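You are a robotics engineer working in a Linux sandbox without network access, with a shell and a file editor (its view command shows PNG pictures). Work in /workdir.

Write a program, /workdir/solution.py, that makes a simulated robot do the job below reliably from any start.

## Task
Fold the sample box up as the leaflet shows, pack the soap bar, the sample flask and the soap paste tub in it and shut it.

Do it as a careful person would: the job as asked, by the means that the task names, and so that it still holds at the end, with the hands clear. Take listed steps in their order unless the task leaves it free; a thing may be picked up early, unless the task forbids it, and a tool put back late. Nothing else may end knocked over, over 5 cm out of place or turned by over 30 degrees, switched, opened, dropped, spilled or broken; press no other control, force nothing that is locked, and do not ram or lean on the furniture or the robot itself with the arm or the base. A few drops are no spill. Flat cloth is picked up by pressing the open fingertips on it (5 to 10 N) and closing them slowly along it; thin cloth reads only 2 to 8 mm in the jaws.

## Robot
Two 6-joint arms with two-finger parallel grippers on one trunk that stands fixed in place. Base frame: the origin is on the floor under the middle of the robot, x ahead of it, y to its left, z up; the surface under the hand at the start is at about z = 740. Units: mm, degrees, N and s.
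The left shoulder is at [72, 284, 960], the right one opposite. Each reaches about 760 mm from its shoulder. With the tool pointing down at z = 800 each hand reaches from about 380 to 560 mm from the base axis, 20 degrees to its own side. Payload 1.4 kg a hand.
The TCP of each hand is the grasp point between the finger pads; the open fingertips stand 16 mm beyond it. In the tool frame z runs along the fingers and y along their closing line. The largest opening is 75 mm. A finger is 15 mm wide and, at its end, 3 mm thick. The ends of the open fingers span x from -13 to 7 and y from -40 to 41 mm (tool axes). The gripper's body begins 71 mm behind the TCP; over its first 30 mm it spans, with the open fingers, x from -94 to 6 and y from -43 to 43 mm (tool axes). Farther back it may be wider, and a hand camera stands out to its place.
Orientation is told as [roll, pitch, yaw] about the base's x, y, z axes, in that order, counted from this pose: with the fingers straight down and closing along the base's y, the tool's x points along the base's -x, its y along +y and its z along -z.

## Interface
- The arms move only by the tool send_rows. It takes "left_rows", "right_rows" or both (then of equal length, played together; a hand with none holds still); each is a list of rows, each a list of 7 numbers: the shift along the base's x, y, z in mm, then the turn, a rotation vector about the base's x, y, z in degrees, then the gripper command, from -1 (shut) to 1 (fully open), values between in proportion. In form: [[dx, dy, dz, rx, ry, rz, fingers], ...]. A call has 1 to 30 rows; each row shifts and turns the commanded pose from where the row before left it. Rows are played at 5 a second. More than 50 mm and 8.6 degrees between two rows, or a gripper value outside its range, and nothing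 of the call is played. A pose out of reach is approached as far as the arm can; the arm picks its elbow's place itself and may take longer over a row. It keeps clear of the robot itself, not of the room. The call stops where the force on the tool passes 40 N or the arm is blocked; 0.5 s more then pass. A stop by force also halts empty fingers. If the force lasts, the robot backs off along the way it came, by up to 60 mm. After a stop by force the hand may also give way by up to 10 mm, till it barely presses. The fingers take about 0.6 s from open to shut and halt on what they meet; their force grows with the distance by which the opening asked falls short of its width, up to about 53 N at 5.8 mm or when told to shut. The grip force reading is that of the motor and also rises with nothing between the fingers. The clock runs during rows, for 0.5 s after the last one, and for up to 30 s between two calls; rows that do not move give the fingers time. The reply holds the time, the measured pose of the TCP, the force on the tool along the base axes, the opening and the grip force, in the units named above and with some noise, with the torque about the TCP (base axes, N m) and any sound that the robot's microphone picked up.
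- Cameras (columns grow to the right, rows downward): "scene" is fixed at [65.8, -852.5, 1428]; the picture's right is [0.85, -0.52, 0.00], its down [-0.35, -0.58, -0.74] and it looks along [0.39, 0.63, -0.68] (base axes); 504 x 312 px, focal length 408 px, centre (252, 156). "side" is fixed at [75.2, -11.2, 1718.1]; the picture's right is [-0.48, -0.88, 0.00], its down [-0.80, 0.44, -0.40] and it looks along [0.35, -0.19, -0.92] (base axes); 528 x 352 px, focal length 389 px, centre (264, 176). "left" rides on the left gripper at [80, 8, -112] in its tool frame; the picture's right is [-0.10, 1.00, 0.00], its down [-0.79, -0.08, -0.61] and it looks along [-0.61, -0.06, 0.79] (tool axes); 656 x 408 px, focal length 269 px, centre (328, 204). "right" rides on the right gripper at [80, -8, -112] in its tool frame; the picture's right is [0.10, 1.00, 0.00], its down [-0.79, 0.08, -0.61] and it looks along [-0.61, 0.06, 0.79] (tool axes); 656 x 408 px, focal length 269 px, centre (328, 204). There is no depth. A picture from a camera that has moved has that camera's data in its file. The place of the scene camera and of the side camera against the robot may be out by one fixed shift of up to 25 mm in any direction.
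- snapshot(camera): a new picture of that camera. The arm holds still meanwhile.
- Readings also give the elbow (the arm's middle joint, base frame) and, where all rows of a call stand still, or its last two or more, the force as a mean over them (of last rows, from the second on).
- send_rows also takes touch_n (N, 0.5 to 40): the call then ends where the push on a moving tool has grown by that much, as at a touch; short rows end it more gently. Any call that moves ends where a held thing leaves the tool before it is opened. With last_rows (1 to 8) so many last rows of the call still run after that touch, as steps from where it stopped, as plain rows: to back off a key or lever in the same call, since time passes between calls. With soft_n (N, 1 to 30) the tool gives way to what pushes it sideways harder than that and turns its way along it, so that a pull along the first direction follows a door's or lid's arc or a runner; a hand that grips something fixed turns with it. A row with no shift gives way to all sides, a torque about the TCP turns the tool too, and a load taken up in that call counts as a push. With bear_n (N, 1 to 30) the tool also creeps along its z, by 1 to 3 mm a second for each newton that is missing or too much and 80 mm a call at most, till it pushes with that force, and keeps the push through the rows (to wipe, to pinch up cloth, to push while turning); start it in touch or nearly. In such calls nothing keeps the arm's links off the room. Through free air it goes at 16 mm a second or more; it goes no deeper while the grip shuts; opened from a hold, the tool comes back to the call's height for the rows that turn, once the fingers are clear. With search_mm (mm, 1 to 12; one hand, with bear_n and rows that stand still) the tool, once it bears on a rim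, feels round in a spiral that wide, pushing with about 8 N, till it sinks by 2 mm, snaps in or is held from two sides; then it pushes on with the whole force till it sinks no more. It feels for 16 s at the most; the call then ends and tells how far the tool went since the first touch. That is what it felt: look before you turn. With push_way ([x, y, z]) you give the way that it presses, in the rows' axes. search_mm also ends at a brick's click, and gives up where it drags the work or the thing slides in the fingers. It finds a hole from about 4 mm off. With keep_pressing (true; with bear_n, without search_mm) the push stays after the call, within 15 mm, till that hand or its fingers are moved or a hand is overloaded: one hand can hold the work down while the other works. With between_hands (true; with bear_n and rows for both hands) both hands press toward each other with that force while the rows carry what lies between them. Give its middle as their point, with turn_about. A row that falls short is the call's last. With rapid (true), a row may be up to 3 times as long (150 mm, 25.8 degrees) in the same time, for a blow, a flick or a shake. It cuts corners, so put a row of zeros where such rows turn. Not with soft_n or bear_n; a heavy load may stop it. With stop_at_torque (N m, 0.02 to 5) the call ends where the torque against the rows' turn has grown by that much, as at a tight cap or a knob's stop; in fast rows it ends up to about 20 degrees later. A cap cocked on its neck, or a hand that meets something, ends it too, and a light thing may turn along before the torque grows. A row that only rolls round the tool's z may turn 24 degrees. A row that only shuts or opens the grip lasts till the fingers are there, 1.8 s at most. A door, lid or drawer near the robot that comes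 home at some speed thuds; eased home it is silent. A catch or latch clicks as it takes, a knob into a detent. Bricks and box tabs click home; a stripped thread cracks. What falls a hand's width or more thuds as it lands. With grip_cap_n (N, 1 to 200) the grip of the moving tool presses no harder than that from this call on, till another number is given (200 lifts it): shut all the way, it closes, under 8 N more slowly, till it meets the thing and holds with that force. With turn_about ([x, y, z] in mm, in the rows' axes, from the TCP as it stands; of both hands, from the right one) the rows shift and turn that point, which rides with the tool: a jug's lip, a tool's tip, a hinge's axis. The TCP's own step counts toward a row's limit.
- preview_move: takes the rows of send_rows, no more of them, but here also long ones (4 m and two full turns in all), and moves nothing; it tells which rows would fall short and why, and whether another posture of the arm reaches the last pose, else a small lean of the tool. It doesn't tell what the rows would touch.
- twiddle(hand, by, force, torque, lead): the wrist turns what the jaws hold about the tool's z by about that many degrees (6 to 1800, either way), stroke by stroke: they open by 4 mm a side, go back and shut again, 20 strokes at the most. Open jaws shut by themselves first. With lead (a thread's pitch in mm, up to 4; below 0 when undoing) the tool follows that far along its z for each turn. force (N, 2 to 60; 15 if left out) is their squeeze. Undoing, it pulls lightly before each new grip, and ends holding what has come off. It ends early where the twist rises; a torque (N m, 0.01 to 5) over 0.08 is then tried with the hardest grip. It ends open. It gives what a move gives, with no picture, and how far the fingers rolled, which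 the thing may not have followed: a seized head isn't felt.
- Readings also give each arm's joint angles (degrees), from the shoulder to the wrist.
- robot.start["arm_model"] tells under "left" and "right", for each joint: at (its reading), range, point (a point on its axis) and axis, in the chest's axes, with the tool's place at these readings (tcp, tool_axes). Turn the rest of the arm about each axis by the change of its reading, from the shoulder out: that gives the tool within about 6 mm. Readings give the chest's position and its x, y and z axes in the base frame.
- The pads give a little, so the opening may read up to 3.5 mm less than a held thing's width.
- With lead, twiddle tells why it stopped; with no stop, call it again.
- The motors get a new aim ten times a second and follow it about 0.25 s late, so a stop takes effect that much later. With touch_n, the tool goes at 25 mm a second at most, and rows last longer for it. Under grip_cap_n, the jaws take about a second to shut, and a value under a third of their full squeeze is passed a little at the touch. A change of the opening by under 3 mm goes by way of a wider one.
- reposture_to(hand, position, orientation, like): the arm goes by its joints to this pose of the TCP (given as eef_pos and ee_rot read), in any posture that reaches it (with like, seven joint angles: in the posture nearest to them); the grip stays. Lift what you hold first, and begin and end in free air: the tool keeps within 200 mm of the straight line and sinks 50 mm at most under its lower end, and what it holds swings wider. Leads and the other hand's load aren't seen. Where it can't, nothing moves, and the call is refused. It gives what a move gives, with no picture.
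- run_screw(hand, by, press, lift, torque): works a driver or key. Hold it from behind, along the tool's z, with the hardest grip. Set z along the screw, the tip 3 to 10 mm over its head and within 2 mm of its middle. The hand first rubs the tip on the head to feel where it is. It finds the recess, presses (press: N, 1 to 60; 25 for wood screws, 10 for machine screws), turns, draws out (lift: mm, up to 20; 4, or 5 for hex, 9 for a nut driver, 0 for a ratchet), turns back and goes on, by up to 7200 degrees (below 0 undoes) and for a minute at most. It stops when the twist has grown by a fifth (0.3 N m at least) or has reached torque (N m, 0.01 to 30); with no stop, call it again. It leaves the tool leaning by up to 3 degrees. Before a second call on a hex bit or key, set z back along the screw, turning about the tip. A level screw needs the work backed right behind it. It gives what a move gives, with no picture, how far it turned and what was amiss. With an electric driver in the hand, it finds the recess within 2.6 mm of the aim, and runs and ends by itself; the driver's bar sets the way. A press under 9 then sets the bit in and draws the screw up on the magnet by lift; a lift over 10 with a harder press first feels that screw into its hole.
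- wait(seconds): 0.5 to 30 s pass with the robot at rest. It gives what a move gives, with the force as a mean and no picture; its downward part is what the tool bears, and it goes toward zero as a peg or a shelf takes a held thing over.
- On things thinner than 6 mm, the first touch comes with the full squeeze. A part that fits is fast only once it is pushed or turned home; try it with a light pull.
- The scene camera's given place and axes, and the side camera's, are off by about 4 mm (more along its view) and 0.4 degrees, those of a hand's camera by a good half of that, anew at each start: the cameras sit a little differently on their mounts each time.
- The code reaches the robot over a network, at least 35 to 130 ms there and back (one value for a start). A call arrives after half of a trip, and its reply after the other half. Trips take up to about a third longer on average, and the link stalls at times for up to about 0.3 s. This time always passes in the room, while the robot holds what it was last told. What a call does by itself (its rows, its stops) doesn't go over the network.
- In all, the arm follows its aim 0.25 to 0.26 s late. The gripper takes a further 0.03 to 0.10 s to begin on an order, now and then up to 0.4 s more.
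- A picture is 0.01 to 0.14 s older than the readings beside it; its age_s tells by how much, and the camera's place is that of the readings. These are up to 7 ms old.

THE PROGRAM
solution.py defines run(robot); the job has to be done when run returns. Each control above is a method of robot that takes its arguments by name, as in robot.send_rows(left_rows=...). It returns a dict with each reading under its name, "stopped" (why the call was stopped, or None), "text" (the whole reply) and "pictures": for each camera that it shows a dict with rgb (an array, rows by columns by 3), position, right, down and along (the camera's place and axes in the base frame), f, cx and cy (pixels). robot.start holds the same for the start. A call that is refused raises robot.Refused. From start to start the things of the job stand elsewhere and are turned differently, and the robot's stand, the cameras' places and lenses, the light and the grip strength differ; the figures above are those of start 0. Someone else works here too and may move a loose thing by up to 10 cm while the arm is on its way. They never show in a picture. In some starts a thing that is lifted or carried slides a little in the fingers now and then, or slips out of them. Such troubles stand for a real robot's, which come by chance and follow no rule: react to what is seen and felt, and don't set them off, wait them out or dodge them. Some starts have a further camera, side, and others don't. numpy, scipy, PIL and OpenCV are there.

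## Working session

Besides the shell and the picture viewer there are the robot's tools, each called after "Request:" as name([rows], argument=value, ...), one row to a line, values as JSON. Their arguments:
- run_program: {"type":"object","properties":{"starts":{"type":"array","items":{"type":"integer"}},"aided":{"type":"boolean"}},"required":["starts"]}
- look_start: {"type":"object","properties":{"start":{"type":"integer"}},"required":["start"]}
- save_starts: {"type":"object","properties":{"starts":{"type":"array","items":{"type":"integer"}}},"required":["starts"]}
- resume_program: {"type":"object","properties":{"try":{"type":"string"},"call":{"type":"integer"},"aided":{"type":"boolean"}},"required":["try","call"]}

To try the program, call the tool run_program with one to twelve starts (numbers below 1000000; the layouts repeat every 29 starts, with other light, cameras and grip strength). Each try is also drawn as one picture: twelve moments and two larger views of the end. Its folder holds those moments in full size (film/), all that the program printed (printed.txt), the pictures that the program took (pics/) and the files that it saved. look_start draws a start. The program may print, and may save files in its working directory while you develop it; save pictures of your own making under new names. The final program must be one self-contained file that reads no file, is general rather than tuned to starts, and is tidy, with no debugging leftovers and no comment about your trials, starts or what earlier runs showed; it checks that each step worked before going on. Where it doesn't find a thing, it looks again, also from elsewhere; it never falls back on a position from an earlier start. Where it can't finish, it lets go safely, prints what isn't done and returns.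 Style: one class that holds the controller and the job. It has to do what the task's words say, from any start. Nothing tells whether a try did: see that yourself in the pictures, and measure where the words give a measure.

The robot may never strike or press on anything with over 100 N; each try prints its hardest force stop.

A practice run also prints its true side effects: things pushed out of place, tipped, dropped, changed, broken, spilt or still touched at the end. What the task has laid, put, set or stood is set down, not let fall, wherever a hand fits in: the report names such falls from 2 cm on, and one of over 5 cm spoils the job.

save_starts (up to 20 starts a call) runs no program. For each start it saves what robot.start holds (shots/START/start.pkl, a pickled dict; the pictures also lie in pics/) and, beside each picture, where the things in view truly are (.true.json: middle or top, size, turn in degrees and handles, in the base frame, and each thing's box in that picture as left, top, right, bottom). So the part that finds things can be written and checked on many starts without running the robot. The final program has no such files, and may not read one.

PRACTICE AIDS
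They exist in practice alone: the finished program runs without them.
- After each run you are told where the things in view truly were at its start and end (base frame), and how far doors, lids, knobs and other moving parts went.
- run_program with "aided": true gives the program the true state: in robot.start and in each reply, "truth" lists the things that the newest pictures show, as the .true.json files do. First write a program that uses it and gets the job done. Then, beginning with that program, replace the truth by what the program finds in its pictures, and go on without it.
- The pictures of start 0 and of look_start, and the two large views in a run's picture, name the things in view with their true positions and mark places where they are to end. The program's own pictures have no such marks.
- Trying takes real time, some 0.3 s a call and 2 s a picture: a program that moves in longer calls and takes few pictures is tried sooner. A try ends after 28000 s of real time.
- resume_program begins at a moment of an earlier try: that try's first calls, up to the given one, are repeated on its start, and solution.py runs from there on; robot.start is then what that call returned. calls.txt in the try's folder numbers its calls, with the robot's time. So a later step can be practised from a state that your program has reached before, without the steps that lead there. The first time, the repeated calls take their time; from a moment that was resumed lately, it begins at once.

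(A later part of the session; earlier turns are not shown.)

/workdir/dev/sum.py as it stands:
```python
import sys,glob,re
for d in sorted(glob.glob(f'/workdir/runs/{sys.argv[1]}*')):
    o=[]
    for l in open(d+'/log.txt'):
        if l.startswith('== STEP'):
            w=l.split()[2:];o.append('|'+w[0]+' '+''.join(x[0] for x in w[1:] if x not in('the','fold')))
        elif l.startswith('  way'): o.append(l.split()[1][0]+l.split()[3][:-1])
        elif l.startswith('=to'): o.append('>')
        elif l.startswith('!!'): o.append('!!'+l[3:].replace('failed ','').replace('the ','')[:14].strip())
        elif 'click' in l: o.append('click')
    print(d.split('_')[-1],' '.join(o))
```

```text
truly, at the end (base frame, mm): sample box middle [397.0, 193.0, 741.0], turned -176.0 degrees; soap bar middle [358.0, 207.0, 754.0], turned -174.0 degrees; sample box inside top [397.0, 191.0, 743.0], turned -176.0 degrees; sample flask middle [417.0, 148.0, 753.0], turned 6.0 degrees; soap paste tub middle [436.0, 219.0, 753.0], turned 151.0 degrees; sample box wall top middle [391.0, 271.0, 791.0], turned to 82.2 degrees (shut 90.0, open 0.0); sample box right front ear middle [329.0, 266.0, 766.0], turned to 89.6 degrees (shut 90.0, open 0.0); sample box front wall middle [391.0, 275.0, 766.0], turned to 89.5 degrees (shut 90.0, open 0.0); sample box inner wall middle [391.0, 267.0, 767.0], turned to 96.9 degrees (shut 90.0, open 0.0); sample box lid flap middle [392.0, 263.0, 767.0], turned to 86.0 degrees (shut 90.0, open 0.0); sample box lid middle [397.0, 186.0, 789.0], turned to 93.7 degrees (shut 90.0, open 0.0); sample box right lid wing middle [311.0, 182.0, 770.0], turned to 91.6 degrees (shut 90.0, open 0.0); sample box right side middle [305.0, 186.0, 766.0], turned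 to 89.4 degrees (shut 90.0, open 0.0); sample box left front ear middle [453.0, 276.0, 766.0], turned to 89.6 degrees (shut 90.0, open 0.0); box folding leaflet middle [584.0, 323.0, 873.0], turned -45.0 degrees; sample box left lid wing middle [484.0, 195.0, 770.0], turned to 91.6 degrees (shut 90.0, open 0.0)
truly, parts that move: sample box left front ear turns from 90 (shut) to 0 (open) degrees: -0 at the start, -5.9 to 151.3 on the way, 89.6 at the end; sample box left back ear turns from 90 (shut) to 0 (open) degrees: 0 at the start, -6.1 to 150.5 on the way, 89.4 at the end; sample box left side turns from 90 (shut) to 0 (open) degrees: 0 at the start, 0 to 138.6 on the way, 89.4 at the end; sample box left lid wing turns from 90 (shut) to 0 (open) degrees: 0 at the start, 0 to 156.8 on the way, 91.6 at the end; sample box back wall turns from 90 (shut) to 0 (open) degrees: -0 at the start, -1.7 to 90.5 on the way, 87.5 at the end; sample box inner wall turns from 90 (shut) to 0 (open) degrees: 0 at the start, -0.1 to 122.4 on the way, 96.9 at the end; sample box wall top turns from 90 (shut) to 0 (open) degrees: -0 at the start, -1.1 to 83.8 on the way, 82.2 at the end; sample box front wall turns from 90 (shut) to 0 (open) degrees: -0 at the start, -0.5 to 90.6 on the way, 89.5 at the end
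Could not pack the soap bar: it is not where it was
The box is folded, packed and shut.

start 68: the program ran to its end; ended at 2488 s after 905 calls; force stops 0; side effects: none; picture: runs/091_start68/film.png
truly, at the start (base frame, mm): sample box middle [354.0, 189.0, 741.0], turned 29.0 degrees; soap bar middle [334.0, -96.0, 751.0], turned 89.0 degrees; sample box inside top [353.0, 190.0, 743.0], turned 29.0 degrees; sample flask middle [525.0, -117.0, 750.0], turned 30.0 degrees; soap paste tub middle [391.0, -220.0, 750.0], turned -52.0 degrees; sample box left side middle [253.0, 132.0, 741.0], turned to 0.0 degrees (shut 90.0, open 0.0); sample box left front ear middle [306.0, 38.0, 741.0], turned to -0.0 degrees (shut 90.0, open 0.0); sample box left back ear middle [201.0, 224.0, 741.0], turned to 0.0 degrees (shut 90.0, open 0.0); sample box back wall middle [302.0, 281.0, 741.0], turned to -0.0 degrees (shut 90.0, open 0.0); sample box front wall middle [406.0, 96.0, 741.0], turned to -0.0 degrees (shut 90.0, open 0.0); sample box inner wall middle [433.0, 48.0, 741.0], turned to -0.0 degrees (shut 90.0, open 0.0); sample box wall top middle [420.0, 72.0, 741.0], turned to -0.0 degrees (shut 90.0, open 0.0); sample box right side middle [455.0, 246.0, 741.0], turned to 0.0 degrees (shut 90.0, open 0.0); sample box left lid wing middle [159.0, 320.0, 741.0], turned to 0.0 degrees (shut 90.0, open 0.0); sample box lid middle [252.0, 369.0, 741.0], turned to -0.0 degrees (shut 90.0, open 0.0); sample box right back ear middle [403.0, 338.0, 741.0], turned to 0.0 degrees (shut 90.0, open 0.0)
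truly, at the end (base frame, mm): sample box middle [371.0, 255.0, 741.0], turned 170.0 degrees; soap bar middle [336.0, 281.0, 754.0], turned 172.0 degrees; sample box inside top [370.0, 254.0, 743.0], turned 170.0 degrees; sample flask middle [375.0, 206.0, 753.0], turned -10.0 degrees; soap paste tub middle [416.0, 261.0, 753.0], turned 60.0 degrees; sample box wall top middle [384.0, 333.0, 791.0], turned to 82.6 degrees (shut 90.0, open 0.0); sample box right front ear middle [322.0, 343.0, 766.0], turned to 89.6 degrees (shut 90.0, open 0.0); sample box lid middle [369.0, 248.0, 787.0], turned to 94.8 degrees (shut 90.0, open 0.0); sample box right lid wing middle [287.0, 265.0, 769.0], turned to 100.5 degrees (shut 90.0, open 0.0); sample box right side middle [280.0, 271.0, 766.0], turned to 89.7 degrees (shut 90.0, open 0.0); refill can middle [430.0, -485.0, 823.0], turned -90.0 degrees; sample box inner wall middle [383.0, 329.0, 767.0], turned to 96.5 degrees (shut 90.0, open 0.0); sample box front wall middle [385.0, 336.0, 766.0], turned to 89.5 degrees (shut 90.0, open 0.0); sample box lid flap middle [383.0, 324.0, 764.0], turned to 84.9 degrees (shut 90.0, open 0.0); sample box right back ear middle [294.0, 189.0, 766.0], turned to 89.4 degrees (shut 90.0, open 0.0); sample box left front ear middle [445.0, 322.0, 766.0], turned to 89.6 degrees (shut 90.0, open 0.0)
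truly, parts that move: sample box left side turns from 90 (shut) to 0 (open) degrees: 0 at the start, 0 to 139.5 on the way, 89.7 at the end; sample box left front ear turns from 90 (shut) to 0 (open) degrees: -0 at the start, -6.9 to 150.7 on the way, 89.6 at the end; sample box left back ear turns from 90 (shut) to 0 (open) degrees: 0 at the start, -7.2 to 151 on the way, 89.6 at the end; sample box back wall turns from 90 (shut) to 0 (open) degrees: -0 at the start, -1.9 to 90.5 on the way, 87.6 at the end; sample box front wall turns from 90 (shut) to 0 (open) degrees: -0 at the start, -0.1 to 90.8 on the way, 89.5 at the end; sample box inner wall turns from 90 (shut) to 0 (open) degrees: -0 at the start, -0.1 to 125.2 on the way, 96.5 at the end; sample box wall top turns from 90 (shut) to 0 (open) degrees: -0 at the start, -2.2 to 84.7 on the way, 82.6 at the end; sample box right side turns from 90 (shut) to 0 (open) degrees: 0 at the start, 0 to 140.5 on the way, 89.7 at the end
Could not crease the inner wall: the card slipped out of the fingers
The box is folded, packed and shut.

start 54: the program ran to its end; ended at 2554 s after 913 calls; force stops 0; side effects: none; picture: runs/091_start54/film.png
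truly, at the start (base frame, mm): sample box middle [343.0, 123.0, 741.0], turned 61.0 degrees; soap bar middle [539.0, -21.0, 751.0], turned 101.0 degrees; sample box inside top [341.0, 124.0, 743.0], turned 61.0 degrees; sample flask middle [592.0, -128.0, 750.0], turned 33.0 degrees; soap paste tub middle [706.0, 205.0, 750.0], turned -121.0 degrees; sample box right back ear middle [306.0, 276.0, 741.0], turned to 0.0 degrees (shut 90.0, open 0.0); sample box right side middle [398.0, 225.0, 741.0], turned to 0.0 degrees (shut 90.0, open 0.0); sample box back wall middle [250.0, 174.0, 741.0], turned to -0.0 degrees (shut 90.0, open 0.0); sample box right lid wing middle [209.0, 317.0, 741.0], turned to 0.0 degrees (shut 90.0, open 0.0); sample box lid middle [161.0, 222.0, 741.0], turned to -0.0 degrees (shut 90.0, open 0.0); box folding leaflet middle [509.0, 385.0, 873.0], turned -45.0 degrees; sample box left side middle [287.0, 21.0, 741.0], turned to 0.0 degrees (shut 90.0, open 0.0); sample box right front ear middle [493.0, 173.0, 741.0], turned to -0.0 degrees (shut 90.0, open 0.0); sample box left front ear middle [382.0, -30.0, 741.0], turned to -0.0 degrees (shut 90.0, open 0.0); sample box front wall middle [436.0, 72.0, 741.0], turned to -0.0 degrees (shut 90.0, open 0.0); sample box left back ear middle [194.0, 72.0, 741.0], turned to 0.0 degrees (shut 90.0, open 0.0)
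truly, at the end (base frame, mm): sample box middle [351.0, 165.0, 741.0], turned -160.0 degrees; soap bar middle [373.0, 193.0, 754.0], turned 20.0 degrees; sample box inside top [351.0, 163.0, 743.0], turned -160.0 degrees; sample flask middle [366.0, 120.0, 753.0], turned 20.0 degrees; soap paste tub middle [706.0, 205.0, 750.0], turned -121.0 degrees; sample box wall top middle [324.0, 239.0, 791.0], turned to 84.3 degrees (shut 90.0, open 0.0); sample box front wall middle [323.0, 242.0, 766.0], turned to 89.4 degrees (shut 90.0, open 0.0); sample box inner wall middle [325.0, 235.0, 767.0], turned to 94.8 degrees (shut 90.0, open 0.0); sample box right front ear middle [265.0, 217.0, 766.0], turned to 89.6 degrees (shut 90.0, open 0.0); sample box left front ear middle [382.0, 260.0, 766.0], turned to 89.6 degrees (shut 90.0, open 0.0); box folding leaflet middle [510.0, 388.0, 873.0], turned -44.0 degrees; sample box right side middle [265.0, 133.0, 766.0], turned to 89.2 degrees (shut 90.0, open 0.0); sample box left side middle [437.0, 197.0, 766.0], turned to 89.3 degrees (shut 90.0, open 0.0); sample box lid flap middle [448.0, -99.0, 815.0], turned to 59.2 degrees (shut 90.0, open 0.0); sample box right lid wing middle [340.0, -53.0, 795.0], turned to 94.3 degrees (shut 90.0, open 0.0); sample box right back ear middle [318.0, 68.0, 766.0], turned to 87.9 degrees (shut 90.0, open 0.0)
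truly, parts that move: sample box right back ear turns from 90 (shut) to 0 (open) degrees: 0 at the start, -5.6 to 148.6 on the way, 87.9 at the end; sample box right side turns from 90 (shut) to 0 (open) degrees: 0 at the start, 0 to 138.3 on the way, 89.2 at the end; sample box back wall turns from 90 (shut) to 0 (open) degrees: -0 at the start, -2.3 to 51.5 on the way, 16.9 at the end; sample box right lid wing turns from 90 (shut) to 0 (open) degrees: 0 at the start, 0 to 157.6 on the way, 94.3 at the end; sample box lid turns from 90 (shut) to 0 (open) degrees: -0 at the start, -1.7 to 10.8 on the way, -1.7 at the end; sample box left side turns from 90 (shut) to 0 (open) degrees: 0 at the start, 0 to 138.6 on the way, 89.3 at the end; sample box right front ear turns from 90 (shut) to 0 (open) degrees: -0 at the start, -5.4 to 149.2 on the way, 89.6 at the end; sample box left front ear turns from 90 (shut) to 0 (open) degrees: -0 at the start, -5.9 to 150.6 on the way, 89.6 at the end
Could not pack the soap paste tub: it is not where it was
Could not pack the soap paste tub: the soap paste tub is not to be seen
Could not pack the soap paste tub: it is not where it was
Could not pack the soap paste tub: it is not where it was

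start 31: the program ran to its end; ended at 1245 s after 382 calls; force stops 0; side effects: none; picture: runs/091_start31/film.png
truly, at the start (base frame, mm): sample box middle [228.0, 268.0, 741.0], turned 85.0 degrees; soap bar middle [538.0, 206.0, 751.0], turned 174.0 degrees; sample box inside top [227.0, 269.0, 743.0], turned 85.0 degrees; sample flask middle [524.0, 420.0, 750.0], turned 126.0 degrees; soap paste tub middle [660.0, 253.0, 750.0], turned 60.0 degrees; sample box right side middle [239.0, 384.0, 741.0], turned to 0.0 degrees (shut 90.0, open 0.0); sample box front wall middle [334.0, 259.0, 741.0], turned to -0.0 degrees (shut 90.0, open 0.0); sample box right front ear middle [346.0, 374.0, 741.0], turned to -0.0 degrees (shut 90.0, open 0.0); sample box wall top middle [362.0, 256.0, 741.0], turned to -0.0 degrees (shut 90.0, open 0.0); sample box back wall middle [122.0, 278.0, 741.0], turned to -0.0 degrees (shut 90.0, open 0.0); sample box right back ear middle [134.0, 394.0, 741.0], turned to 0.0 degrees (shut 90.0, open 0.0); sample box left front ear middle [325.0, 143.0, 741.0], turned to -0.0 degrees (shut 90.0, open 0.0); sample box inner wall middle [389.0, 254.0, 741.0], turned to -0.0 degrees (shut 90.0, open 0.0); sample box left side middle [218.0, 153.0, 741.0], turned to 0.0 degrees (shut 90.0, open 0.0); sample box left back ear middle [112.0, 163.0, 741.0], turned to 0.0 degrees (shut 90.0, open 0.0); box folding leaflet middle [254.0, 585.0, 873.0], turned 0.0 degrees
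truly, at the end (base frame, mm): sample box middle [249.0, 268.0, 741.0], turned 78.0 degrees; soap bar middle [538.0, 206.0, 751.0], turned 174.0 degrees; sample box inside top [248.0, 269.0, 743.0], turned 78.0 degrees; sample flask middle [524.0, 420.0, 750.0], turned 126.0 degrees; soap paste tub middle [660.0, 253.0, 750.0], turned 60.0 degrees; sample box right side middle [269.0, 363.0, 765.0], turned to 76.4 degrees (shut 90.0, open 0.0); sample box right front ear middle [375.0, 342.0, 765.0], turned to -0.9 degrees (shut 90.0, open 0.0); sample box right back ear middle [166.0, 386.0, 765.0], turned to -0.8 degrees (shut 90.0, open 0.0); sample box left front ear middle [313.0, 188.0, 769.0], turned to 89.1 degrees (shut 90.0, open 0.0); box folding leaflet middle [254.0, 585.0, 873.0], turned 0.0 degrees; sample box front wall middle [353.0, 246.0, 742.0], turned to 0.3 degrees (shut 90.0, open 0.0); sample box left side middle [230.0, 176.0, 766.0], turned to 82.9 degrees (shut 90.0, open 0.0); sample box wall top middle [381.0, 241.0, 742.0], turned to -0.0 degrees (shut 90.0, open 0.0); sample box back wall middle [145.0, 290.0, 742.0], turned to 0.0 degrees (shut 90.0, open 0.0); sample box inner wall middle [408.0, 235.0, 742.0], turned to -0.0 degrees (shut 90.0, open 0.0); sample box left back ear middle [126.0, 197.0, 766.0], turned to -0.8 degrees (shut 90.0, open 0.0)
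truly, parts that move: sample box right side turns from 90 (shut) to 0 (open) degrees: 0 at the start, 0 to 139.6 on the way, 76.4 at the end; sample box front wall turns from 90 (shut) to 0 (open) degrees: -0 at the start, -0 to 0.9 on the way, 0.3 at the end; sample box right front ear turns from 90 (shut) to 0 (open) degrees: -0 at the start, -7.2 to -0 on the way, -0.9 at the end; sample box wall top turns from 90 (shut) to 0 (open) degrees: -0 at the start, -0 to -0 on the way, -0 at the end; sample box back wall turns from 90 (shut) to 0 (open) degrees: -0 at the start, -1.2 to 0.5 on the way, 0 at the end; sample box right back ear turns from 90 (shut) to 0 (open) degrees: 0 at the start, -7.4 to 0.4 on the way, -0.8 at the end; sample box left front ear turns from 90 (shut) to 0 (open) degrees: -0 at the start, -6.4 to 149.8 on the way, 89.1 at the end; sample box inner wall turns from 90 (shut) to 0 (open) degrees: -0 at the start, -0 to -0 on the way, -0 at the end
Could not fold the left front ear in: the box is not where it was
Could not fold the left front ear in: the box is not where it was
Could not fold the left front ear in: the box is not where it was

start 41: the program ran to its end; ended at 1983 s after 807 calls; force stops 0; side effects: none; picture: runs/091_start41/film.png
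truly, at the start (base frame, mm): sample box middle [282.0, 277.0, 741.0], turned 76.0 degrees; soap bar middle [559.0, 212.0, 751.0], turned 133.0 degrees; sample box inside top [280.0, 278.0, 743.0], turned 76.0 degrees; sample flask middle [501.0, 527.0, 750.0], turned 113.0 degrees; soap paste tub middle [553.0, 344.0, 750.0], turned -155.0 degrees; sample box right side middle [310.0, 390.0, 741.0], turned to 0.0 degrees (shut 90.0, open 0.0); sample box right back ear middle [208.0, 416.0, 741.0], turned to 0.0 degrees (shut 90.0, open 0.0); sample box back wall middle [179.0, 303.0, 741.0], turned to -0.0 degrees (shut 90.0, open 0.0); sample box left side middle [254.0, 165.0, 741.0], turned to 0.0 degrees (shut 90.0, open 0.0); sample box right front ear middle [414.0, 364.0, 741.0], turned to -0.0 degrees (shut 90.0, open 0.0); sample box left front ear middle [358.0, 139.0, 741.0], turned to -0.0 degrees (shut 90.0, open 0.0); sample box front wall middle [385.0, 252.0, 741.0], turned to -0.0 degrees (shut 90.0, open 0.0); box folding leaflet middle [230.0, 584.0, 873.0], turned 2.0 degrees; sample box wall top middle [412.0, 245.0, 741.0], turned to -0.0 degrees (shut 90.0, open 0.0); sample box right lid wing middle [103.0, 431.0, 741.0], turned to 0.0 degrees (shut 90.0, open 0.0); sample box lid middle [81.0, 328.0, 741.0], turned to 0.0 degrees (shut 90.0, open 0.0)
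truly, at the end (base frame, mm): sample box middle [458.0, 235.0, 742.0], turned -150.0 degrees; soap bar middle [617.0, 254.0, 751.0], turned -176.0 degrees; sample box inside top [459.0, 233.0, 743.0], turned -150.0 degrees; sample flask middle [501.0, 527.0, 750.0], turned 113.0 degrees; soap paste tub middle [341.0, 428.0, 750.0], turned 145.0 degrees; sample box wall top middle [419.0, 303.0, 791.0], turned to 80.5 degrees (shut 90.0, open 0.0); sample box right front ear middle [365.0, 272.0, 767.0], turned to 89.6 degrees (shut 90.0, open 0.0); sample box front wall middle [418.0, 306.0, 766.0], turned to 89.5 degrees (shut 90.0, open 0.0); sample box inner wall middle [421.0, 299.0, 768.0], turned to 98.5 degrees (shut 90.0, open 0.0); box folding leaflet middle [230.0, 584.0, 873.0], turned 2.0 degrees; sample box right side middle [378.0, 189.0, 766.0], turned to 88.9 degrees (shut 90.0, open 0.0); sample box left front ear middle [474.0, 334.0, 767.0], turned to 89.6 degrees (shut 90.0, open 0.0); sample box right back ear middle [441.0, 134.0, 767.0], turned to 88.4 degrees (shut 90.0, open 0.0); sample box left side middle [538.0, 280.0, 767.0], turned to 88.9 degrees (shut 90.0, open 0.0); sample box left back ear middle [553.0, 198.0, 767.0], turned to 88.4 degrees (shut 90.0, open 0.0); sample box back wall middle [511.0, 142.0, 742.0], turned to -0.2 degrees (shut 90.0, open 0.0)
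truly, parts that move: sample box right side turns from 90 (shut) to 0 (open) degrees: 0 at the start, 0 to 138.4 on the way, 88.9 at the end; sample box right back ear turns from 90 (shut) to 0 (open) degrees: 0 at the start, -5.8 to 149.4 on the way, 88.4 at the end; sample box back wall turns from 90 (shut) to 0 (open) degrees: -0 at the start, -1.1 to 1.1 on the way, -0.2 at the end; sample box left side turns from 90 (shut) to 0 (open) degrees: 0 at the start, 0 to 138.3 on the way, 88.9 at the end; sample box right front ear turns from 90 (shut) to 0 (open) degrees: -0 at the start, -5.6 to 148.5 on the way, 89.6 at the end; sample box left front ear turns from 90 (shut) to 0 (open) degrees: -0 at the start, -5.4 to 150.9 on the way, 89.6 at the end; sample box front wall turns from 90 (shut) to 0 (open) degrees: -0 at the start, -0.3 to 95.2 on the way, 89.5 at the end; sample box wall top turns from 90 (shut) to 0 (open) degrees: -0 at the start, -1.4 to 81.9 on the way, 80.5 at the end
Could not fold the left back ear in: the arm was stopped on its way
Could not crease the inner wall: the card slipped out of the fingers
Could not roll the front wall over: the arm could not press there
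Could not roll the front wall over: the inner wall did not come down
Could not roll the front wall over: the inner wall did not come down

start 52: the program ran to its end; ended at 915 s after 348 calls; force stops 0; side effects: none; picture: runs/091_start52/film.png
truly, at the start (base frame, mm): sample box middle [260.0, 277.0, 741.0], turned 83.0 degrees; soap bar middle [607.0, 234.0, 751.0], turned -36.0 degrees; sample box inside top [259.0, 277.0, 743.0], turned 83.0 degrees; sample flask middle [651.0, 339.0, 750.0], turned -8.0 degrees; soap paste tub middle [580.0, 485.0, 750.0], turned -58.0 degrees; box folding leaflet middle [230.0, 583.0, 873.0], turned 1.0 degrees; sample box right side middle [275.0, 392.0, 741.0], turned to 0.0 degrees (shut 90.0, open 0.0); sample box right front ear middle [381.0, 379.0, 741.0], turned to -0.0 degrees (shut 90.0, open 0.0); sample box left side middle [246.0, 161.0, 741.0], turned to 0.0 degrees (shut 90.0, open 0.0); sample box left front ear middle [353.0, 148.0, 741.0], turned to -0.0 degrees (shut 90.0, open 0.0); sample box right back ear middle [170.0, 405.0, 741.0], turned to 0.0 degrees (shut 90.0, open 0.0); sample box front wall middle [366.0, 264.0, 741.0], turned to -0.0 degrees (shut 90.0, open 0.0); sample box left back ear middle [141.0, 174.0, 741.0], turned to 0.0 degrees (shut 90.0, open 0.0); sample box wall top middle [394.0, 260.0, 741.0], turned to -0.0 degrees (shut 90.0, open 0.0); sample box inner wall middle [421.0, 257.0, 741.0], turned to 0.0 degrees (shut 90.0, open 0.0); sample box back wall middle [155.0, 290.0, 741.0], turned to -0.0 degrees (shut 90.0, open 0.0)
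truly, at the end (base frame, mm): sample box middle [197.0, 238.0, 742.0], turned 90.0 degrees; soap bar middle [607.0, 234.0, 751.0], turned -36.0 degrees; sample box inside top [195.0, 238.0, 743.0], turned 90.0 degrees; sample flask middle [651.0, 339.0, 750.0], turned -8.0 degrees; soap paste tub middle [580.0, 485.0, 750.0], turned -58.0 degrees; sample box right front ear middle [285.0, 306.0, 770.0], turned to 70.7 degrees (shut 90.0, open 0.0); sample box right side middle [197.0, 333.0, 766.0], turned to 82.2 degrees (shut 90.0, open 0.0); sample box front wall middle [303.0, 239.0, 742.0], turned to 0.2 degrees (shut 90.0, open 0.0); sample box wall top middle [331.0, 239.0, 742.0], turned to -0.0 degrees (shut 90.0, open 0.0); sample box left front ear middle [276.0, 173.0, 770.0], turned to 89.6 degrees (shut 90.0, open 0.0); box folding leaflet middle [230.0, 583.0, 873.0], turned 1.0 degrees; sample box inner wall middle [359.0, 239.0, 742.0], turned to -0.0 degrees (shut 90.0, open 0.0); sample box right back ear middle [91.0, 333.0, 766.0], turned to -0.8 degrees (shut 90.0, open 0.0); sample box left side middle [198.0, 143.0, 766.0], turned to 82.2 degrees (shut 90.0, open 0.0); sample box back wall middle [91.0, 238.0, 742.0], turned to -0.0 degrees (shut 90.0, open 0.0); sample box left back ear middle [92.0, 142.0, 766.0], turned to -0.8 degrees (shut 90.0, open 0.0)
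truly, parts that move: sample box right side turns from 90 (shut) to 0 (open) degrees: 0 at the start, 0 to 139.6 on the way, 82.2 at the end; sample box right front ear turns from 90 (shut) to 0 (open) degrees: -0 at the start, -10.2 to 120.2 on the way, 70.7 at the end; sample box left side turns from 90 (shut) to 0 (open) degrees: 0 at the start, 0 to 138 on the way, 82.2 at the end; sample box left front ear turns from 90 (shut) to 0 (open) degrees: -0 at the start, -6.3 to 150.5 on the way, 89.6 at the end; sample box right back ear turns from 90 (shut) to 0 (open) degrees: 0 at the start, -7.5 to 0 on the way, -0.8 at the end; sample box front wall turns from 90 (shut) to 0 (open) degrees: -0 at the start, -0 to 1.1 on the way, 0.2 at the end; sample box left back ear turns from 90 (shut) to 0 (open) degrees: 0 at the start, -5.1 to 0 on the way, -0.8 at the end; sample box wall top turns from 90 (shut) to 0 (open) degrees: -0 at the start, -0 to -0 on the way, -0 at the end
Could not fold the right front ear in: the arm was stopped on its way
Could not fold the right front ear in: the arm was stopped on its way
Could not fold the right front ear in: the arm was stopped on its way

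start 30: the program ran to its end; ended at 2515 s after 991 calls; force stops 1, the hardest at 40 N; side effects: none; picture: runs/091_start30/film.png
truly, at the start (base frame, mm): sample box middle [328.0, 129.0, 741.0], turned 52.0 degrees; soap bar middle [562.0, -18.0, 751.0], turned -15.0 degrees; sample box inside top [327.0, 130.0, 743.0], turned 52.0 degrees; sample flask middle [517.0, -173.0, 750.0], turned 105.0 degrees; soap paste tub middle [625.0, 111.0, 750.0], turned 176.0 degrees; sample box right back ear middle [316.0, 286.0, 741.0], turned to 0.0 degrees (shut 90.0, open 0.0); sample box right side middle [400.0, 221.0, 741.0], turned to 0.0 degrees (shut 90.0, open 0.0); sample box back wall middle [244.0, 194.0, 741.0], turned to -0.0 degrees (shut 90.0, open 0.0); box folding leaflet middle [470.0, 357.0, 873.0], turned -45.0 degrees; sample box left front ear middle [342.0, -28.0, 741.0], turned to -0.0 degrees (shut 90.0, open 0.0); sample box right lid wing middle [227.0, 342.0, 741.0], turned to 0.0 degrees (shut 90.0, open 0.0); sample box left side middle [257.0, 37.0, 741.0], turned to 0.0 degrees (shut 90.0, open 0.0); sample box right front ear middle [484.0, 155.0, 741.0], turned to -0.0 degrees (shut 90.0, open 0.0); sample box lid middle [165.0, 256.0, 741.0], turned to 0.0 degrees (shut 90.0, open 0.0); sample box front wall middle [412.0, 64.0, 741.0], turned to -0.0 degrees (shut 90.0, open 0.0); sample box left back ear middle [174.0, 102.0, 741.0], turned to 0.0 degrees (shut 90.0, open 0.0)
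truly, at the end (base frame, mm): sample box middle [354.0, -12.0, 741.0], turned 18.0 degrees; soap bar middle [397.0, -23.0, 754.0], turned 18.0 degrees; sample box inside top [353.0, -10.0, 743.0], turned 18.0 degrees; sample flask middle [339.0, 27.0, 753.0], turned 18.0 degrees; soap paste tub middle [321.0, -43.0, 753.0], turned 87.0 degrees; box folding leaflet middle [470.0, 357.0, 873.0], turned -45.0 degrees; sample box left front ear middle [319.0, -105.0, 766.0], turned to 89.6 degrees (shut 90.0, open 0.0); sample box wall top middle [378.0, -86.0, 791.0], turned to 82.0 degrees (shut 90.0, open 0.0); sample box front wall middle [379.0, -90.0, 766.0], turned to 89.5 degrees (shut 90.0, open 0.0); sample box inner wall middle [377.0, -83.0, 767.0], turned to 97.1 degrees (shut 90.0, open 0.0); sample box lid flap middle [375.0, -78.0, 765.0], turned to 85.4 degrees (shut 90.0, open 0.0); sample box back wall middle [329.0, 67.0, 766.0], turned to 87.6 degrees (shut 90.0, open 0.0); sample box right back ear middle [391.0, 83.0, 766.0], turned to 89.4 degrees (shut 90.0, open 0.0); sample box left side middle [267.0, -40.0, 766.0], turned to 89.6 degrees (shut 90.0, open 0.0); sample box left lid wing middle [270.0, -34.0, 769.0], turned to 91.7 degrees (shut 90.0, open 0.0); sample box left back ear middle [269.0, 43.0, 766.0], turned to 89.4 degrees (shut 90.0, open 0.0)
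truly, parts that move: sample box right back ear turns from 90 (shut) to 0 (open) degrees: 0 at the start, -7.8 to 149.4 on the way, 89.4 at the end; sample box right side turns from 90 (shut) to 0 (open) degrees: 0 at the start, 0 to 139.8 on the way, 89.6 at the end; sample box back wall turns from 90 (shut) to 0 (open) degrees: -0 at the start, -1.6 to 90.5 on the way, 87.6 at the end; sample box left front ear turns from 90 (shut) to 0 (open) degrees: -0 at the start, -6.8 to 151.4 on the way, 89.6 at the end; sample box right lid wing turns from 90 (shut) to 0 (open) degrees: 0 at the start, 0 to 159.3 on the way, 93.3 at the end; sample box left side turns from 90 (shut) to 0 (open) degrees: 0 at the start, 0 to 139.4 on the way, 89.6 at the end; sample box right front ear turns from 90 (shut) to 0 (open) degrees: -0 at the start, -7.5 to 147.5 on the way, 89.6 at the end; sample box lid turns from 90 (shut) to 0 (open) degrees: 0 at the start, -1.7 to 94.4 on the way, 94.3 at the end
Could not crease the inner wall: the card slipped out of the fingers
Could not crease the inner wall: the card slipped out of the fingers
The box is folded, packed and shut.

start 48: the program ran to its end; ended at 2201 s after 783 calls; force stops 0; side effects: none; picture: runs/091_start48/film.png
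truly, at the start (base frame, mm): sample box middle [384.0, 181.0, 741.0], turned 38.0 degrees; soap bar middle [526.0, -97.0, 751.0], turned -21.0 degrees; sample box inside top [383.0, 182.0, 743.0], turned 38.0 degrees; sample flask middle [717.0, 26.0, 750.0], turned -179.0 degrees; soap paste tub middle [593.0, -3.0, 750.0], turned 114.0 degrees; sample box left front ear middle [359.0, 25.0, 741.0], turned to -0.0 degrees (shut 90.0, open 0.0); sample box back wall middle [319.0, 265.0, 741.0], turned to -0.0 degrees (shut 90.0, open 0.0); sample box left side middle [293.0, 109.0, 741.0], turned to 0.0 degrees (shut 90.0, open 0.0); sample box left back ear middle [228.0, 193.0, 741.0], turned to 0.0 degrees (shut 90.0, open 0.0); sample box front wall middle [450.0, 97.0, 741.0], turned to -0.0 degrees (shut 90.0, open 0.0); sample box right side middle [476.0, 252.0, 741.0], turned to 0.0 degrees (shut 90.0, open 0.0); sample box right back ear middle [411.0, 335.0, 741.0], turned to 0.0 degrees (shut 90.0, open 0.0); sample box wall top middle [467.0, 75.0, 741.0], turned to -0.0 degrees (shut 90.0, open 0.0); sample box lid middle [257.0, 344.0, 741.0], turned to 0.0 degrees (shut 90.0, open 0.0); sample box inner wall middle [484.0, 53.0, 741.0], turned to 0.0 degrees (shut 90.0, open 0.0); sample box left lid wing middle [171.0, 281.0, 741.0], turned to 0.0 degrees (shut 90.0, open 0.0)
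truly, at the end (base frame, mm): sample box middle [388.0, 231.0, 741.0], turned -164.0 degrees; soap bar middle [602.0, -129.0, 751.0], turned -23.0 degrees; sample box inside top [389.0, 229.0, 743.0], turned -164.0 degrees; sample flask middle [739.0, -25.0, 750.0], turned 143.0 degrees; soap paste tub middle [596.0, -33.0, 750.0], turned 58.0 degrees; sample box wall top middle [367.0, 306.0, 791.0], turned to 85.8 degrees (shut 90.0, open 0.0); sample box right front ear middle [306.0, 289.0, 767.0], turned to 89.6 degrees (shut 90.0, open 0.0); sample box front wall middle [366.0, 310.0, 766.0], turned to 89.4 degrees (shut 90.0, open 0.0); sample box inner wall middle [368.0, 303.0, 767.0], turned to 93.3 degrees (shut 90.0, open 0.0); sample box right side middle [300.0, 206.0, 766.0], turned to 89.0 degrees (shut 90.0, open 0.0); sample box left front ear middle [426.0, 324.0, 766.0], turned to 89.6 degrees (shut 90.0, open 0.0); sample box right back ear middle [348.0, 137.0, 766.0], turned to 87.9 degrees (shut 90.0, open 0.0); sample box left side middle [476.0, 256.0, 766.0], turned to 89.9 degrees (shut 90.0, open 0.0); sample box left back ear middle [472.0, 173.0, 766.0], turned to 88.3 degrees (shut 90.0, open 0.0); sample box back wall middle [417.0, 131.0, 752.0], turned to 24.7 degrees (shut 90.0, open 0.0); sample box right lid wing middle [358.0, 23.0, 812.0], turned to 92.0 degrees (shut 90.0, open 0.0)
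truly, parts that move: sample box left front ear turns from 90 (shut) to 0 (open) degrees: -0 at the start, -6.9 to 150.3 on the way, 89.6 at the end; sample box back wall turns from 90 (shut) to 0 (open) degrees: -0 at the start, -1.2 to 61.1 on the way, 24.7 at the end; sample box left side turns from 90 (shut) to 0 (open) degrees: 0 at the start, 0 to 139.5 on the way, 89.9 at the end; sample box left back ear turns from 90 (shut) to 0 (open) degrees: 0 at the start, -7.2 to 149.6 on the way, 88.3 at the end; sample box front wall turns from 90 (shut) to 0 (open) degrees: -0 at the start, -0.2 to 91.5 on the way, 89.4 at the end; sample box right side turns from 90 (shut) to 0 (open) degrees: 0 at the start, 0 to 139.8 on the way, 89 at the end; sample box right back ear turns from 90 (shut) to 0 (open) degrees: 0 at the start, -7.9 to 149 on the way, 87.9 at the end; sample box wall top turns from 90 (shut) to 0 (open) degrees: -0 at the start, -2.9 to 88 on the way, 85.8 at the end
Could not crease the inner wall: the card slipped out of the fingers
Could not fold the left lid wing up: the card slipped out of the fingers
Could not pack the sample flask: no arm can get at it
Could not pack the sample flask: no arm can get at it
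Could not pack the sample flask: no arm can get at it

start 36: the program ran to its end; ended at 2152 s after 839 calls; force stops 0; side effects: none; picture: runs/091_start36/film.png
truly, at the start (base frame, mm): sample box middle [360.0, 25.0, 741.0], turned 54.0 degrees; soap bar middle [569.0, -196.0, 751.0], turned 43.0 degrees; sample box inside top [359.0, 26.0, 743.0], turned 54.0 degrees; sample flask middle [681.0, -124.0, 750.0], turned -165.0 degrees; soap paste tub middle [586.0, -77.0, 750.0], turned 100.0 degrees; sample box back wall middle [274.0, 87.0, 741.0], turned to -0.0 degrees (shut 90.0, open 0.0); sample box right back ear middle [343.0, 181.0, 741.0], turned to 0.0 degrees (shut 90.0, open 0.0); sample box left front ear middle [379.0, -132.0, 741.0], turned to -0.0 degrees (shut 90.0, open 0.0); sample box right side middle [428.0, 119.0, 741.0], turned to 0.0 degrees (shut 90.0, open 0.0); sample box lid middle [192.0, 146.0, 741.0], turned to 0.0 degrees (shut 90.0, open 0.0); sample box right lid wing middle [252.0, 234.0, 741.0], turned to 0.0 degrees (shut 90.0, open 0.0); sample box left side middle [292.0, -69.0, 741.0], turned to 0.0 degrees (shut 90.0, open 0.0); sample box left back ear middle [206.0, -7.0, 741.0], turned to 0.0 degrees (shut 90.0, open 0.0); sample box front wall middle [446.0, -38.0, 741.0], turned to -0.0 degrees (shut 90.0, open 0.0); sample box left lid wing middle [128.0, 63.0, 741.0], turned to 0.0 degrees (shut 90.0, open 0.0); sample box right front ear middle [515.0, 55.0, 741.0], turned to -0.0 degrees (shut 90.0, open 0.0)
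truly, at the end (base frame, mm): sample box middle [386.0, -90.0, 741.0], turned 0.0 degrees; soap bar middle [352.0, -110.0, 754.0], turned 2.0 degrees; sample box inside top [386.0, -88.0, 743.0], turned 0.0 degrees; sample flask middle [405.0, -46.0, 753.0], turned -179.0 degrees; soap paste tub middle [432.0, -111.0, 753.0], turned 106.0 degrees; box folding leaflet middle [533.0, 297.0, 873.0], turned -44.0 degrees; sample box wall top middle [387.0, -169.0, 791.0], turned to 84.0 degrees (shut 90.0, open 0.0); sample box left front ear middle [324.0, -169.0, 766.0], turned to 89.6 degrees (shut 90.0, open 0.0); sample box front wall middle [387.0, -172.0, 766.0], turned to 89.4 degrees (shut 90.0, open 0.0); sample box inner wall middle [387.0, -165.0, 767.0], turned to 95.1 degrees (shut 90.0, open 0.0); sample box lid flap middle [387.0, -160.0, 768.0], turned to 86.3 degrees (shut 90.0, open 0.0); sample box right front ear middle [449.0, -168.0, 766.0], turned to 89.6 degrees (shut 90.0, open 0.0); sample box lid middle [386.0, -83.0, 789.0], turned to 93.4 degrees (shut 90.0, open 0.0); sample box left lid wing middle [299.0, -86.0, 770.0], turned to 89.1 degrees (shut 90.0, open 0.0); sample box left side middle [295.0, -91.0, 766.0], turned to 89.6 degrees (shut 90.0, open 0.0); sample box right lid wing middle [473.0, -85.0, 770.0], turned to 89.4 degrees (shut 90.0, open 0.0)
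truly, parts that move: sample box back wall turns from 90 (shut) to 0 (open) degrees: -0 at the start, -3.5 to 90.5 on the way, 87.5 at the end; sample box right back ear turns from 90 (shut) to 0 (open) degrees: 0 at the start, -7.2 to 150.8 on the way, 89.4 at the end; sample box left front ear turns from 90 (shut) to 0 (open) degrees: -0 at the start, -6.6 to 151.2 on the way, 89.6 at the end; sample box right side turns from 90 (shut) to 0 (open) degrees: 0 at the start, 0 to 139.5 on the way, 89.4 at the end; sample box lid turns from 90 (shut) to 0 (open) degrees: 0 at the start, -3.4 to 93.5 on the way, 93.4 at the end; sample box right lid wing turns from 90 (shut) to 0 (open) degrees: 0 at the start, 0 to 153.1 on the way, 89.4 at the end; sample box left side turns from 90 (shut) to 0 (open) degrees: 0 at the start, 0 to 139 on the way, 89.6 at the end; sample box left back ear turns from 90 (shut) to 0 (open) degrees: 0 at the start, -6.8 to 150.3 on the way, 89.4 at the end
The box is folded, packed and shut.

start 38: the program ran to its end; ended at 2505 s after 852 calls; force stops 0; side effects: none; picture: runs/091_start38/film.png
truly, at the start (base frame, mm): sample box middle [380.0, 97.0, 741.0], turned 25.0 degrees; soap bar middle [559.0, -159.0, 751.0], turned -24.0 degrees; sample box inside top [380.0, 98.0, 743.0], turned 25.0 degrees; sample flask middle [644.0, 64.0, 750.0], turned 64.0 degrees; soap paste tub middle [722.0, -128.0, 750.0], turned 40.0 degrees; sample box back wall middle [335.0, 193.0, 741.0], turned to -0.0 degrees (shut 90.0, open 0.0); sample box left front ear middle [321.0, -50.0, 741.0], turned to -0.0 degrees (shut 90.0, open 0.0); sample box lid middle [293.0, 284.0, 741.0], turned to 0.0 degrees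 (shut 90.0, open 0.0); sample box right back ear middle [441.0, 241.0, 741.0], turned to 0.0 degrees (shut 90.0, open 0.0); sample box left back ear middle [231.0, 143.0, 741.0], turned to 0.0 degrees (shut 90.0, open 0.0); sample box right lid wing middle [387.0, 332.0, 741.0], turned to 0.0 degrees (shut 90.0, open 0.0); sample box right side middle [486.0, 146.0, 741.0], turned to 0.0 degrees (shut 90.0, open 0.0); sample box left lid wing middle [195.0, 242.0, 741.0], turned to 0.0 degrees (shut 90.0, open 0.0); sample box left side middle [275.0, 47.0, 741.0], turned to 0.0 degrees (shut 90.0, open 0.0); sample box inner wall middle [449.0, -50.0, 741.0], turned to 0.0 degrees (shut 90.0, open 0.0); sample box wall top middle [437.0, -25.0, 741.0], turned to -0.0 degrees (shut 90.0, open 0.0)
truly, at the end (base frame, mm): sample box middle [442.0, 20.0, 741.0], turned -146.0 degrees; soap bar middle [399.0, 15.0, 754.0], turned 35.0 degrees; sample box inside top [443.0, 19.0, 743.0], turned -146.0 degrees; sample flask middle [463.0, -15.0, 753.0], turned 36.0 degrees; soap paste tub middle [722.0, -128.0, 750.0], turned 40.0 degrees; sample box right lid wing middle [477.0, -182.0, 819.0], turned to 95.8 degrees (shut 90.0, open 0.0); box folding leaflet middle [535.0, 380.0, 873.0], turned -47.0 degrees; sample box lid flap middle [589.0, -195.0, 856.0], turned to 59.6 degrees (shut 90.0, open 0.0); sample box wall top middle [397.0, 85.0, 791.0], turned to 83.7 degrees (shut 90.0, open 0.0); sample box front wall middle [396.0, 88.0, 766.0], turned to 89.4 degrees (shut 90.0, open 0.0); sample box left front ear middle [449.0, 120.0, 767.0], turned to 89.6 degrees (shut 90.0, open 0.0); sample box inner wall middle [400.0, 82.0, 767.0], turned to 95.4 degrees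 (shut 90.0, open 0.0); sample box right back ear middle [433.0, -82.0, 766.0], turned to 88.3 degrees (shut 90.0, open 0.0); sample box lid middle [551.0, -139.0, 800.0], turned to -0.2 degrees (shut 90.0, open 0.0); sample box right front ear middle [346.0, 49.0, 767.0], turned to 89.6 degrees (shut 90.0, open 0.0); sample box right side middle [366.0, -32.0, 766.0], turned to 88.9 degrees (shut 90.0, open 0.0)
truly, parts that move: sample box back wall turns from 90 (shut) to 0 (open) degrees: -0 at the start, -1.9 to 64.4 on the way, 28.1 at the end; sample box left front ear turns from 90 (shut) to 0 (open) degrees: -0 at the start, -6.2 to 150.7 on the way, 89.6 at the end; sample box lid turns from 90 (shut) to 0 (open) degrees: 0 at the start, -5 to 1.9 on the way, -0.2 at the end; sample box right back ear turns from 90 (shut) to 0 (open) degrees: 0 at the start, -6.8 to 149.3 on the way, 88.3 at the end; sample box left back ear turns from 90 (shut) to 0 (open) degrees: 0 at the start, -6.4 to 150.1 on the way, 88.9 at the end; sample box right lid wing turns from 90 (shut) to 0 (open) degrees: 0 at the start, 0 to 160.2 on the way, 95.8 at the end; sample box right side turns from 90 (shut) to 0 (open) degrees: 0 at the start, 0 to 139.3 on the way, 88.9 at the end; sample box left lid wing turns from 90 (shut) to 0 (open) degrees: 0 at the start, 0 to 161.9 on the way, 96.5 at the end
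Could not crease the inner wall: no arm can get at it
Could not fold the left lid wing up: the card slipped out of the fingers
Could not pack the soap paste tub: no arm can get at it
Could not pack the soap paste tub: no arm can get at it
Could not pack the soap paste tub: no arm can get at it
Could not pack the soap paste tub: no arm can get at it
```

```bash
cd /workdir; python3 dev/sum.py 091 | cut -c1-900
```

```text
start30 |1 rsu l0.7 |2 lsu l0.8 |3 lfei |4 rfei |5 rfei |6 lbei r0.6 > r3.8 l0.6 |7 lbei > r3.2 l2.3 |8 rbei |9 rbei > l3.0 r-0.0 |10 ciw > r1.8 !!card slipped o |11 ciw r1.6 !!card slipped o |12 ciw r2.3 !!vision obs 9s |13 rfwo > !!vision obs 4s r4.4 l2.3 click |14 llwu > > > l3.4 |15 llwi > l2.0 |16 rlwu l0.6 |17 rlwi l0.7 |18 lfi > l1.4 |19 bwu > > > l6.3 r1.6 |20 psf r0.2 |21 psb r2.2 |22 pspt l1.6 |23 sl > l1.1 r0.4 !!vision obs 8s
start31 !!vision obs 60s |1 rsu l2.0 |2 lsu > l1.2 |3 lfei > r3.2 l0.3 !!box is not whe |4 lfei !!box is not whe |5 lfei !!box is not whe |6 lfei |7 lfei > r2.0 l0.2
start32 |1 rsu l2.0 !!card slipped o |2 rsu l1.8 |3 lsu l2.4 |4 lfei > r0.9 l0.0 |5 lfei |6 rfei > r2.0 l0.0 |7 rfei |8 lbei |9 rbei |10 ciw > l2.9 |11 rfwo > !!vision obs 8s > !!vision obs 8s r3.7 l2.3 click |12 llwu > l1.9 |13 llwi l1.9 |14 rlwu l1.9 |15 rlwi l2.0 |16 lfi l1.0 |17 bwu l3.1 r2.8 |18 psf l1.8 |19 psb l0.7 !!it is not wher |20 psb l0.3 |21 pspt r1.1 |22 pspt l0.7 |23 sl > l3.1 r1.8 !!leeway right -
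start35 |1 rsu l0.5 |2 lsu > l1.2 |3 lfei |4 rfei |5 rfei |6 lbei |7 lbei |8 rbei |9 rbei > r1.8 l0.2 |10 ciw > r3.2 |11 rfwo l5.1 > l7.5 r3.0 click |12 llwu > r2.0 |13 llwi r2.3 |14 rlwu > r3.0 |15 rlwi > r0.8 |16 lfi > > r2.5 |17 bwu > > l3.2 r1.5 |18 psf l0.1 |19 psb r2.5 |20 psb r1.3 |21 pspt r8.3 |22 pspt l0.0 |23 sl r3.1 l0.0
start36 |1 rsu l0.3 |2 lsu > l1.2 |3 lfei |4 rfei |5 rfei |6 lbei |7 lbei > r1.0 l1.0 |8 rbei |9 rbei |10 ciw r2.2 |11 rfwo > r4.1 l1.0 click |12 llwu > l2.6 |13 llwi > l1.8 |14 rlwu > l1.6 |15 rlwi l1.6 |16 lfi > l1.4 |17 bwu > > r4.2 l2.6 |18 psf r1.1 |19 psb r0.2 |20 pspt r1.2 |21 sl l1.6 r0.3
start38 |1 rsu l0.8 |2 lsu l2.4 |3 lfei |4 rfei |5 rfei |6 lbei |7 lbei |8 lbei > r0.7 l0.3 |9 rbei |10 ciw l6.7 l3.7 !!no arm can get |11 ciw r2.6 |12 rfwo > l6.4 r0.8 click |13 llwu > r1.3 !!card slipped o |14 llwu r0.5 |15 llwi r1.0 |16 rlwu > r0.5 |17 rlwi r1.3 |18 lfi > r3.3 |19 bwu > r4.6 l2.8 |20 psf l2.4 |21 psb l1.0 |22 pspt !!no arm can get |23 pspt !!no arm can get |24 pspt !!no arm can get |25 pspt !!no arm can get
start41 |1 rsu l0.8 |2 lsu > l2.6 |3 lfei |4 lfei > r1.8 l0.1 |5 rfei |6 rfei |7 rfei > l3.6 r3.5 |8 lbei l0.5 > r4.2 l0.6 |9 lbei !!arm was stoppe |10 lbei |11 lbei > r2.2 l0.1 |12 rbei |13 rbei > l3.7 r1.7 |14 ciw > l2.3 !!card slipped o |15 ciw l2.3 !!vision obs 10s |16 rfwo > !!vision obs 8s l3.6 r3.2 !!arm could not !!vision obs 6s |17 rfwo l5.1 r3.5 !!inner wall did |18 rfwo l0.1 > l7.9 r3.1 !!inner wall did |19 rfwo > l4.4 r2.9 click
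start47 |1 lsu l0.2 |2 rsu l0.6 |3 lfei |4 rfei > l2.4 r0.4 |5 rfei !!leeway left 0 |6 lbei |7 lbei |8 rbei |9 rbei |10 ciw r2.2 |11 rfwo r2.2 > l4.8 r3.5 click |12 llwu > r2.4 |13 llwi r2.1 |14 rlwu > r3.2 |15 rlwi > r2.7 |16 lfi > r2.5 |17 bwu l3.8 r0.6 |18 psf r1.4 |19 psb r3.5 |20 psb r1.8 !!it is not wher |21 psb r3.0 |22 pspt r3.6 |23 pspt l1.0 |24 sl r1.4 l0.1
start48 |1 rsu l1.3 |2 lsu l2.0 |3 lfei |4 rfei |5 rfei |6 lbei |7 lbei |8 rbei |9 ciw > r2.8 !!card slipped o |10 ciw r3.1 !!vision obs 11s |11 rfwo r1.2 > l5.8 r1.0 click |12 llwu > r2.6 !!card slipped o |13 llwu r3.1 |14 llwi r2.3 |15 rlwu > r1.5 |16 rlwi r0.9 |17 lfi > > > r6.0 |18 bwu > l3.3 r2.3 |19 psf l12.2 |20 psf !!no arm can get |21 psf !!no arm can get |22 psf !!no arm can get
start52 |1 rsu l0.6 |2 lsu > l0.6 |3 lfei > r3.0 l0.4 |4 rsu l0.5 |5 lfei |6 lfei > r0.9 l-0.1 |7 rfei |8 rfei |9 rfei > l3.9 r3.9 !!arm was stoppe |10 rfei > l2.3 r1.4 !!arm was stoppe |11 rfei !!arm was stoppe
start54 |1 rsu l1.8 |2 lsu l2.5 |3 lfei |4 rfei |5 rfei |6 lbei > r3.7 l0.4 |7 lbei r-0.3 > r1.6 l1.8 |8 rbei |9 rbei > l3.5 r2.9 |10 ciw > r2.1 !!vision obs 7s |11 rfwo l1.9 > l5.1 r2.8 click |12 llwu > r1.7 |13 llwi r2.3 |14 rlwu > r1.6 |15 rlwi r2.1 |16 lfi > r2.6 |17 bwu > l3.4 r1.2 |18 psf r0.5 |19 psb l2.4 |20 pspt l11.3 !!it is not wher |21 pspt !!soap paste tub |22 pspt l6.5 !!it is not wher |23 pspt l5.2 !!it is not wher
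start68 |1 rsu l0.7 |2 lsu l2.3 |3 lfei |4 rfei |5 rfei |6 lbei > > l2.4 r1.1 |7 lbei |8 lbei > l2.5 r1.7 |9 rbei |10 ciw > l3.1 !!card slipped o |11 ciw > l2.5 |12 rfwo > l4.2 r3.1 click |13 llwu > l2.2 |14 llwi r1.6 |15 rlwu > r0.9 |16 rlwi r1.6 |17 lfi l2.3 |18 bwu > l3.8 r3.0 |19 psf r3.4 |20 psb l1.6 |21 pspt l1.8 |22 sl r2.3 l0.4 !!vision obs 9s
```

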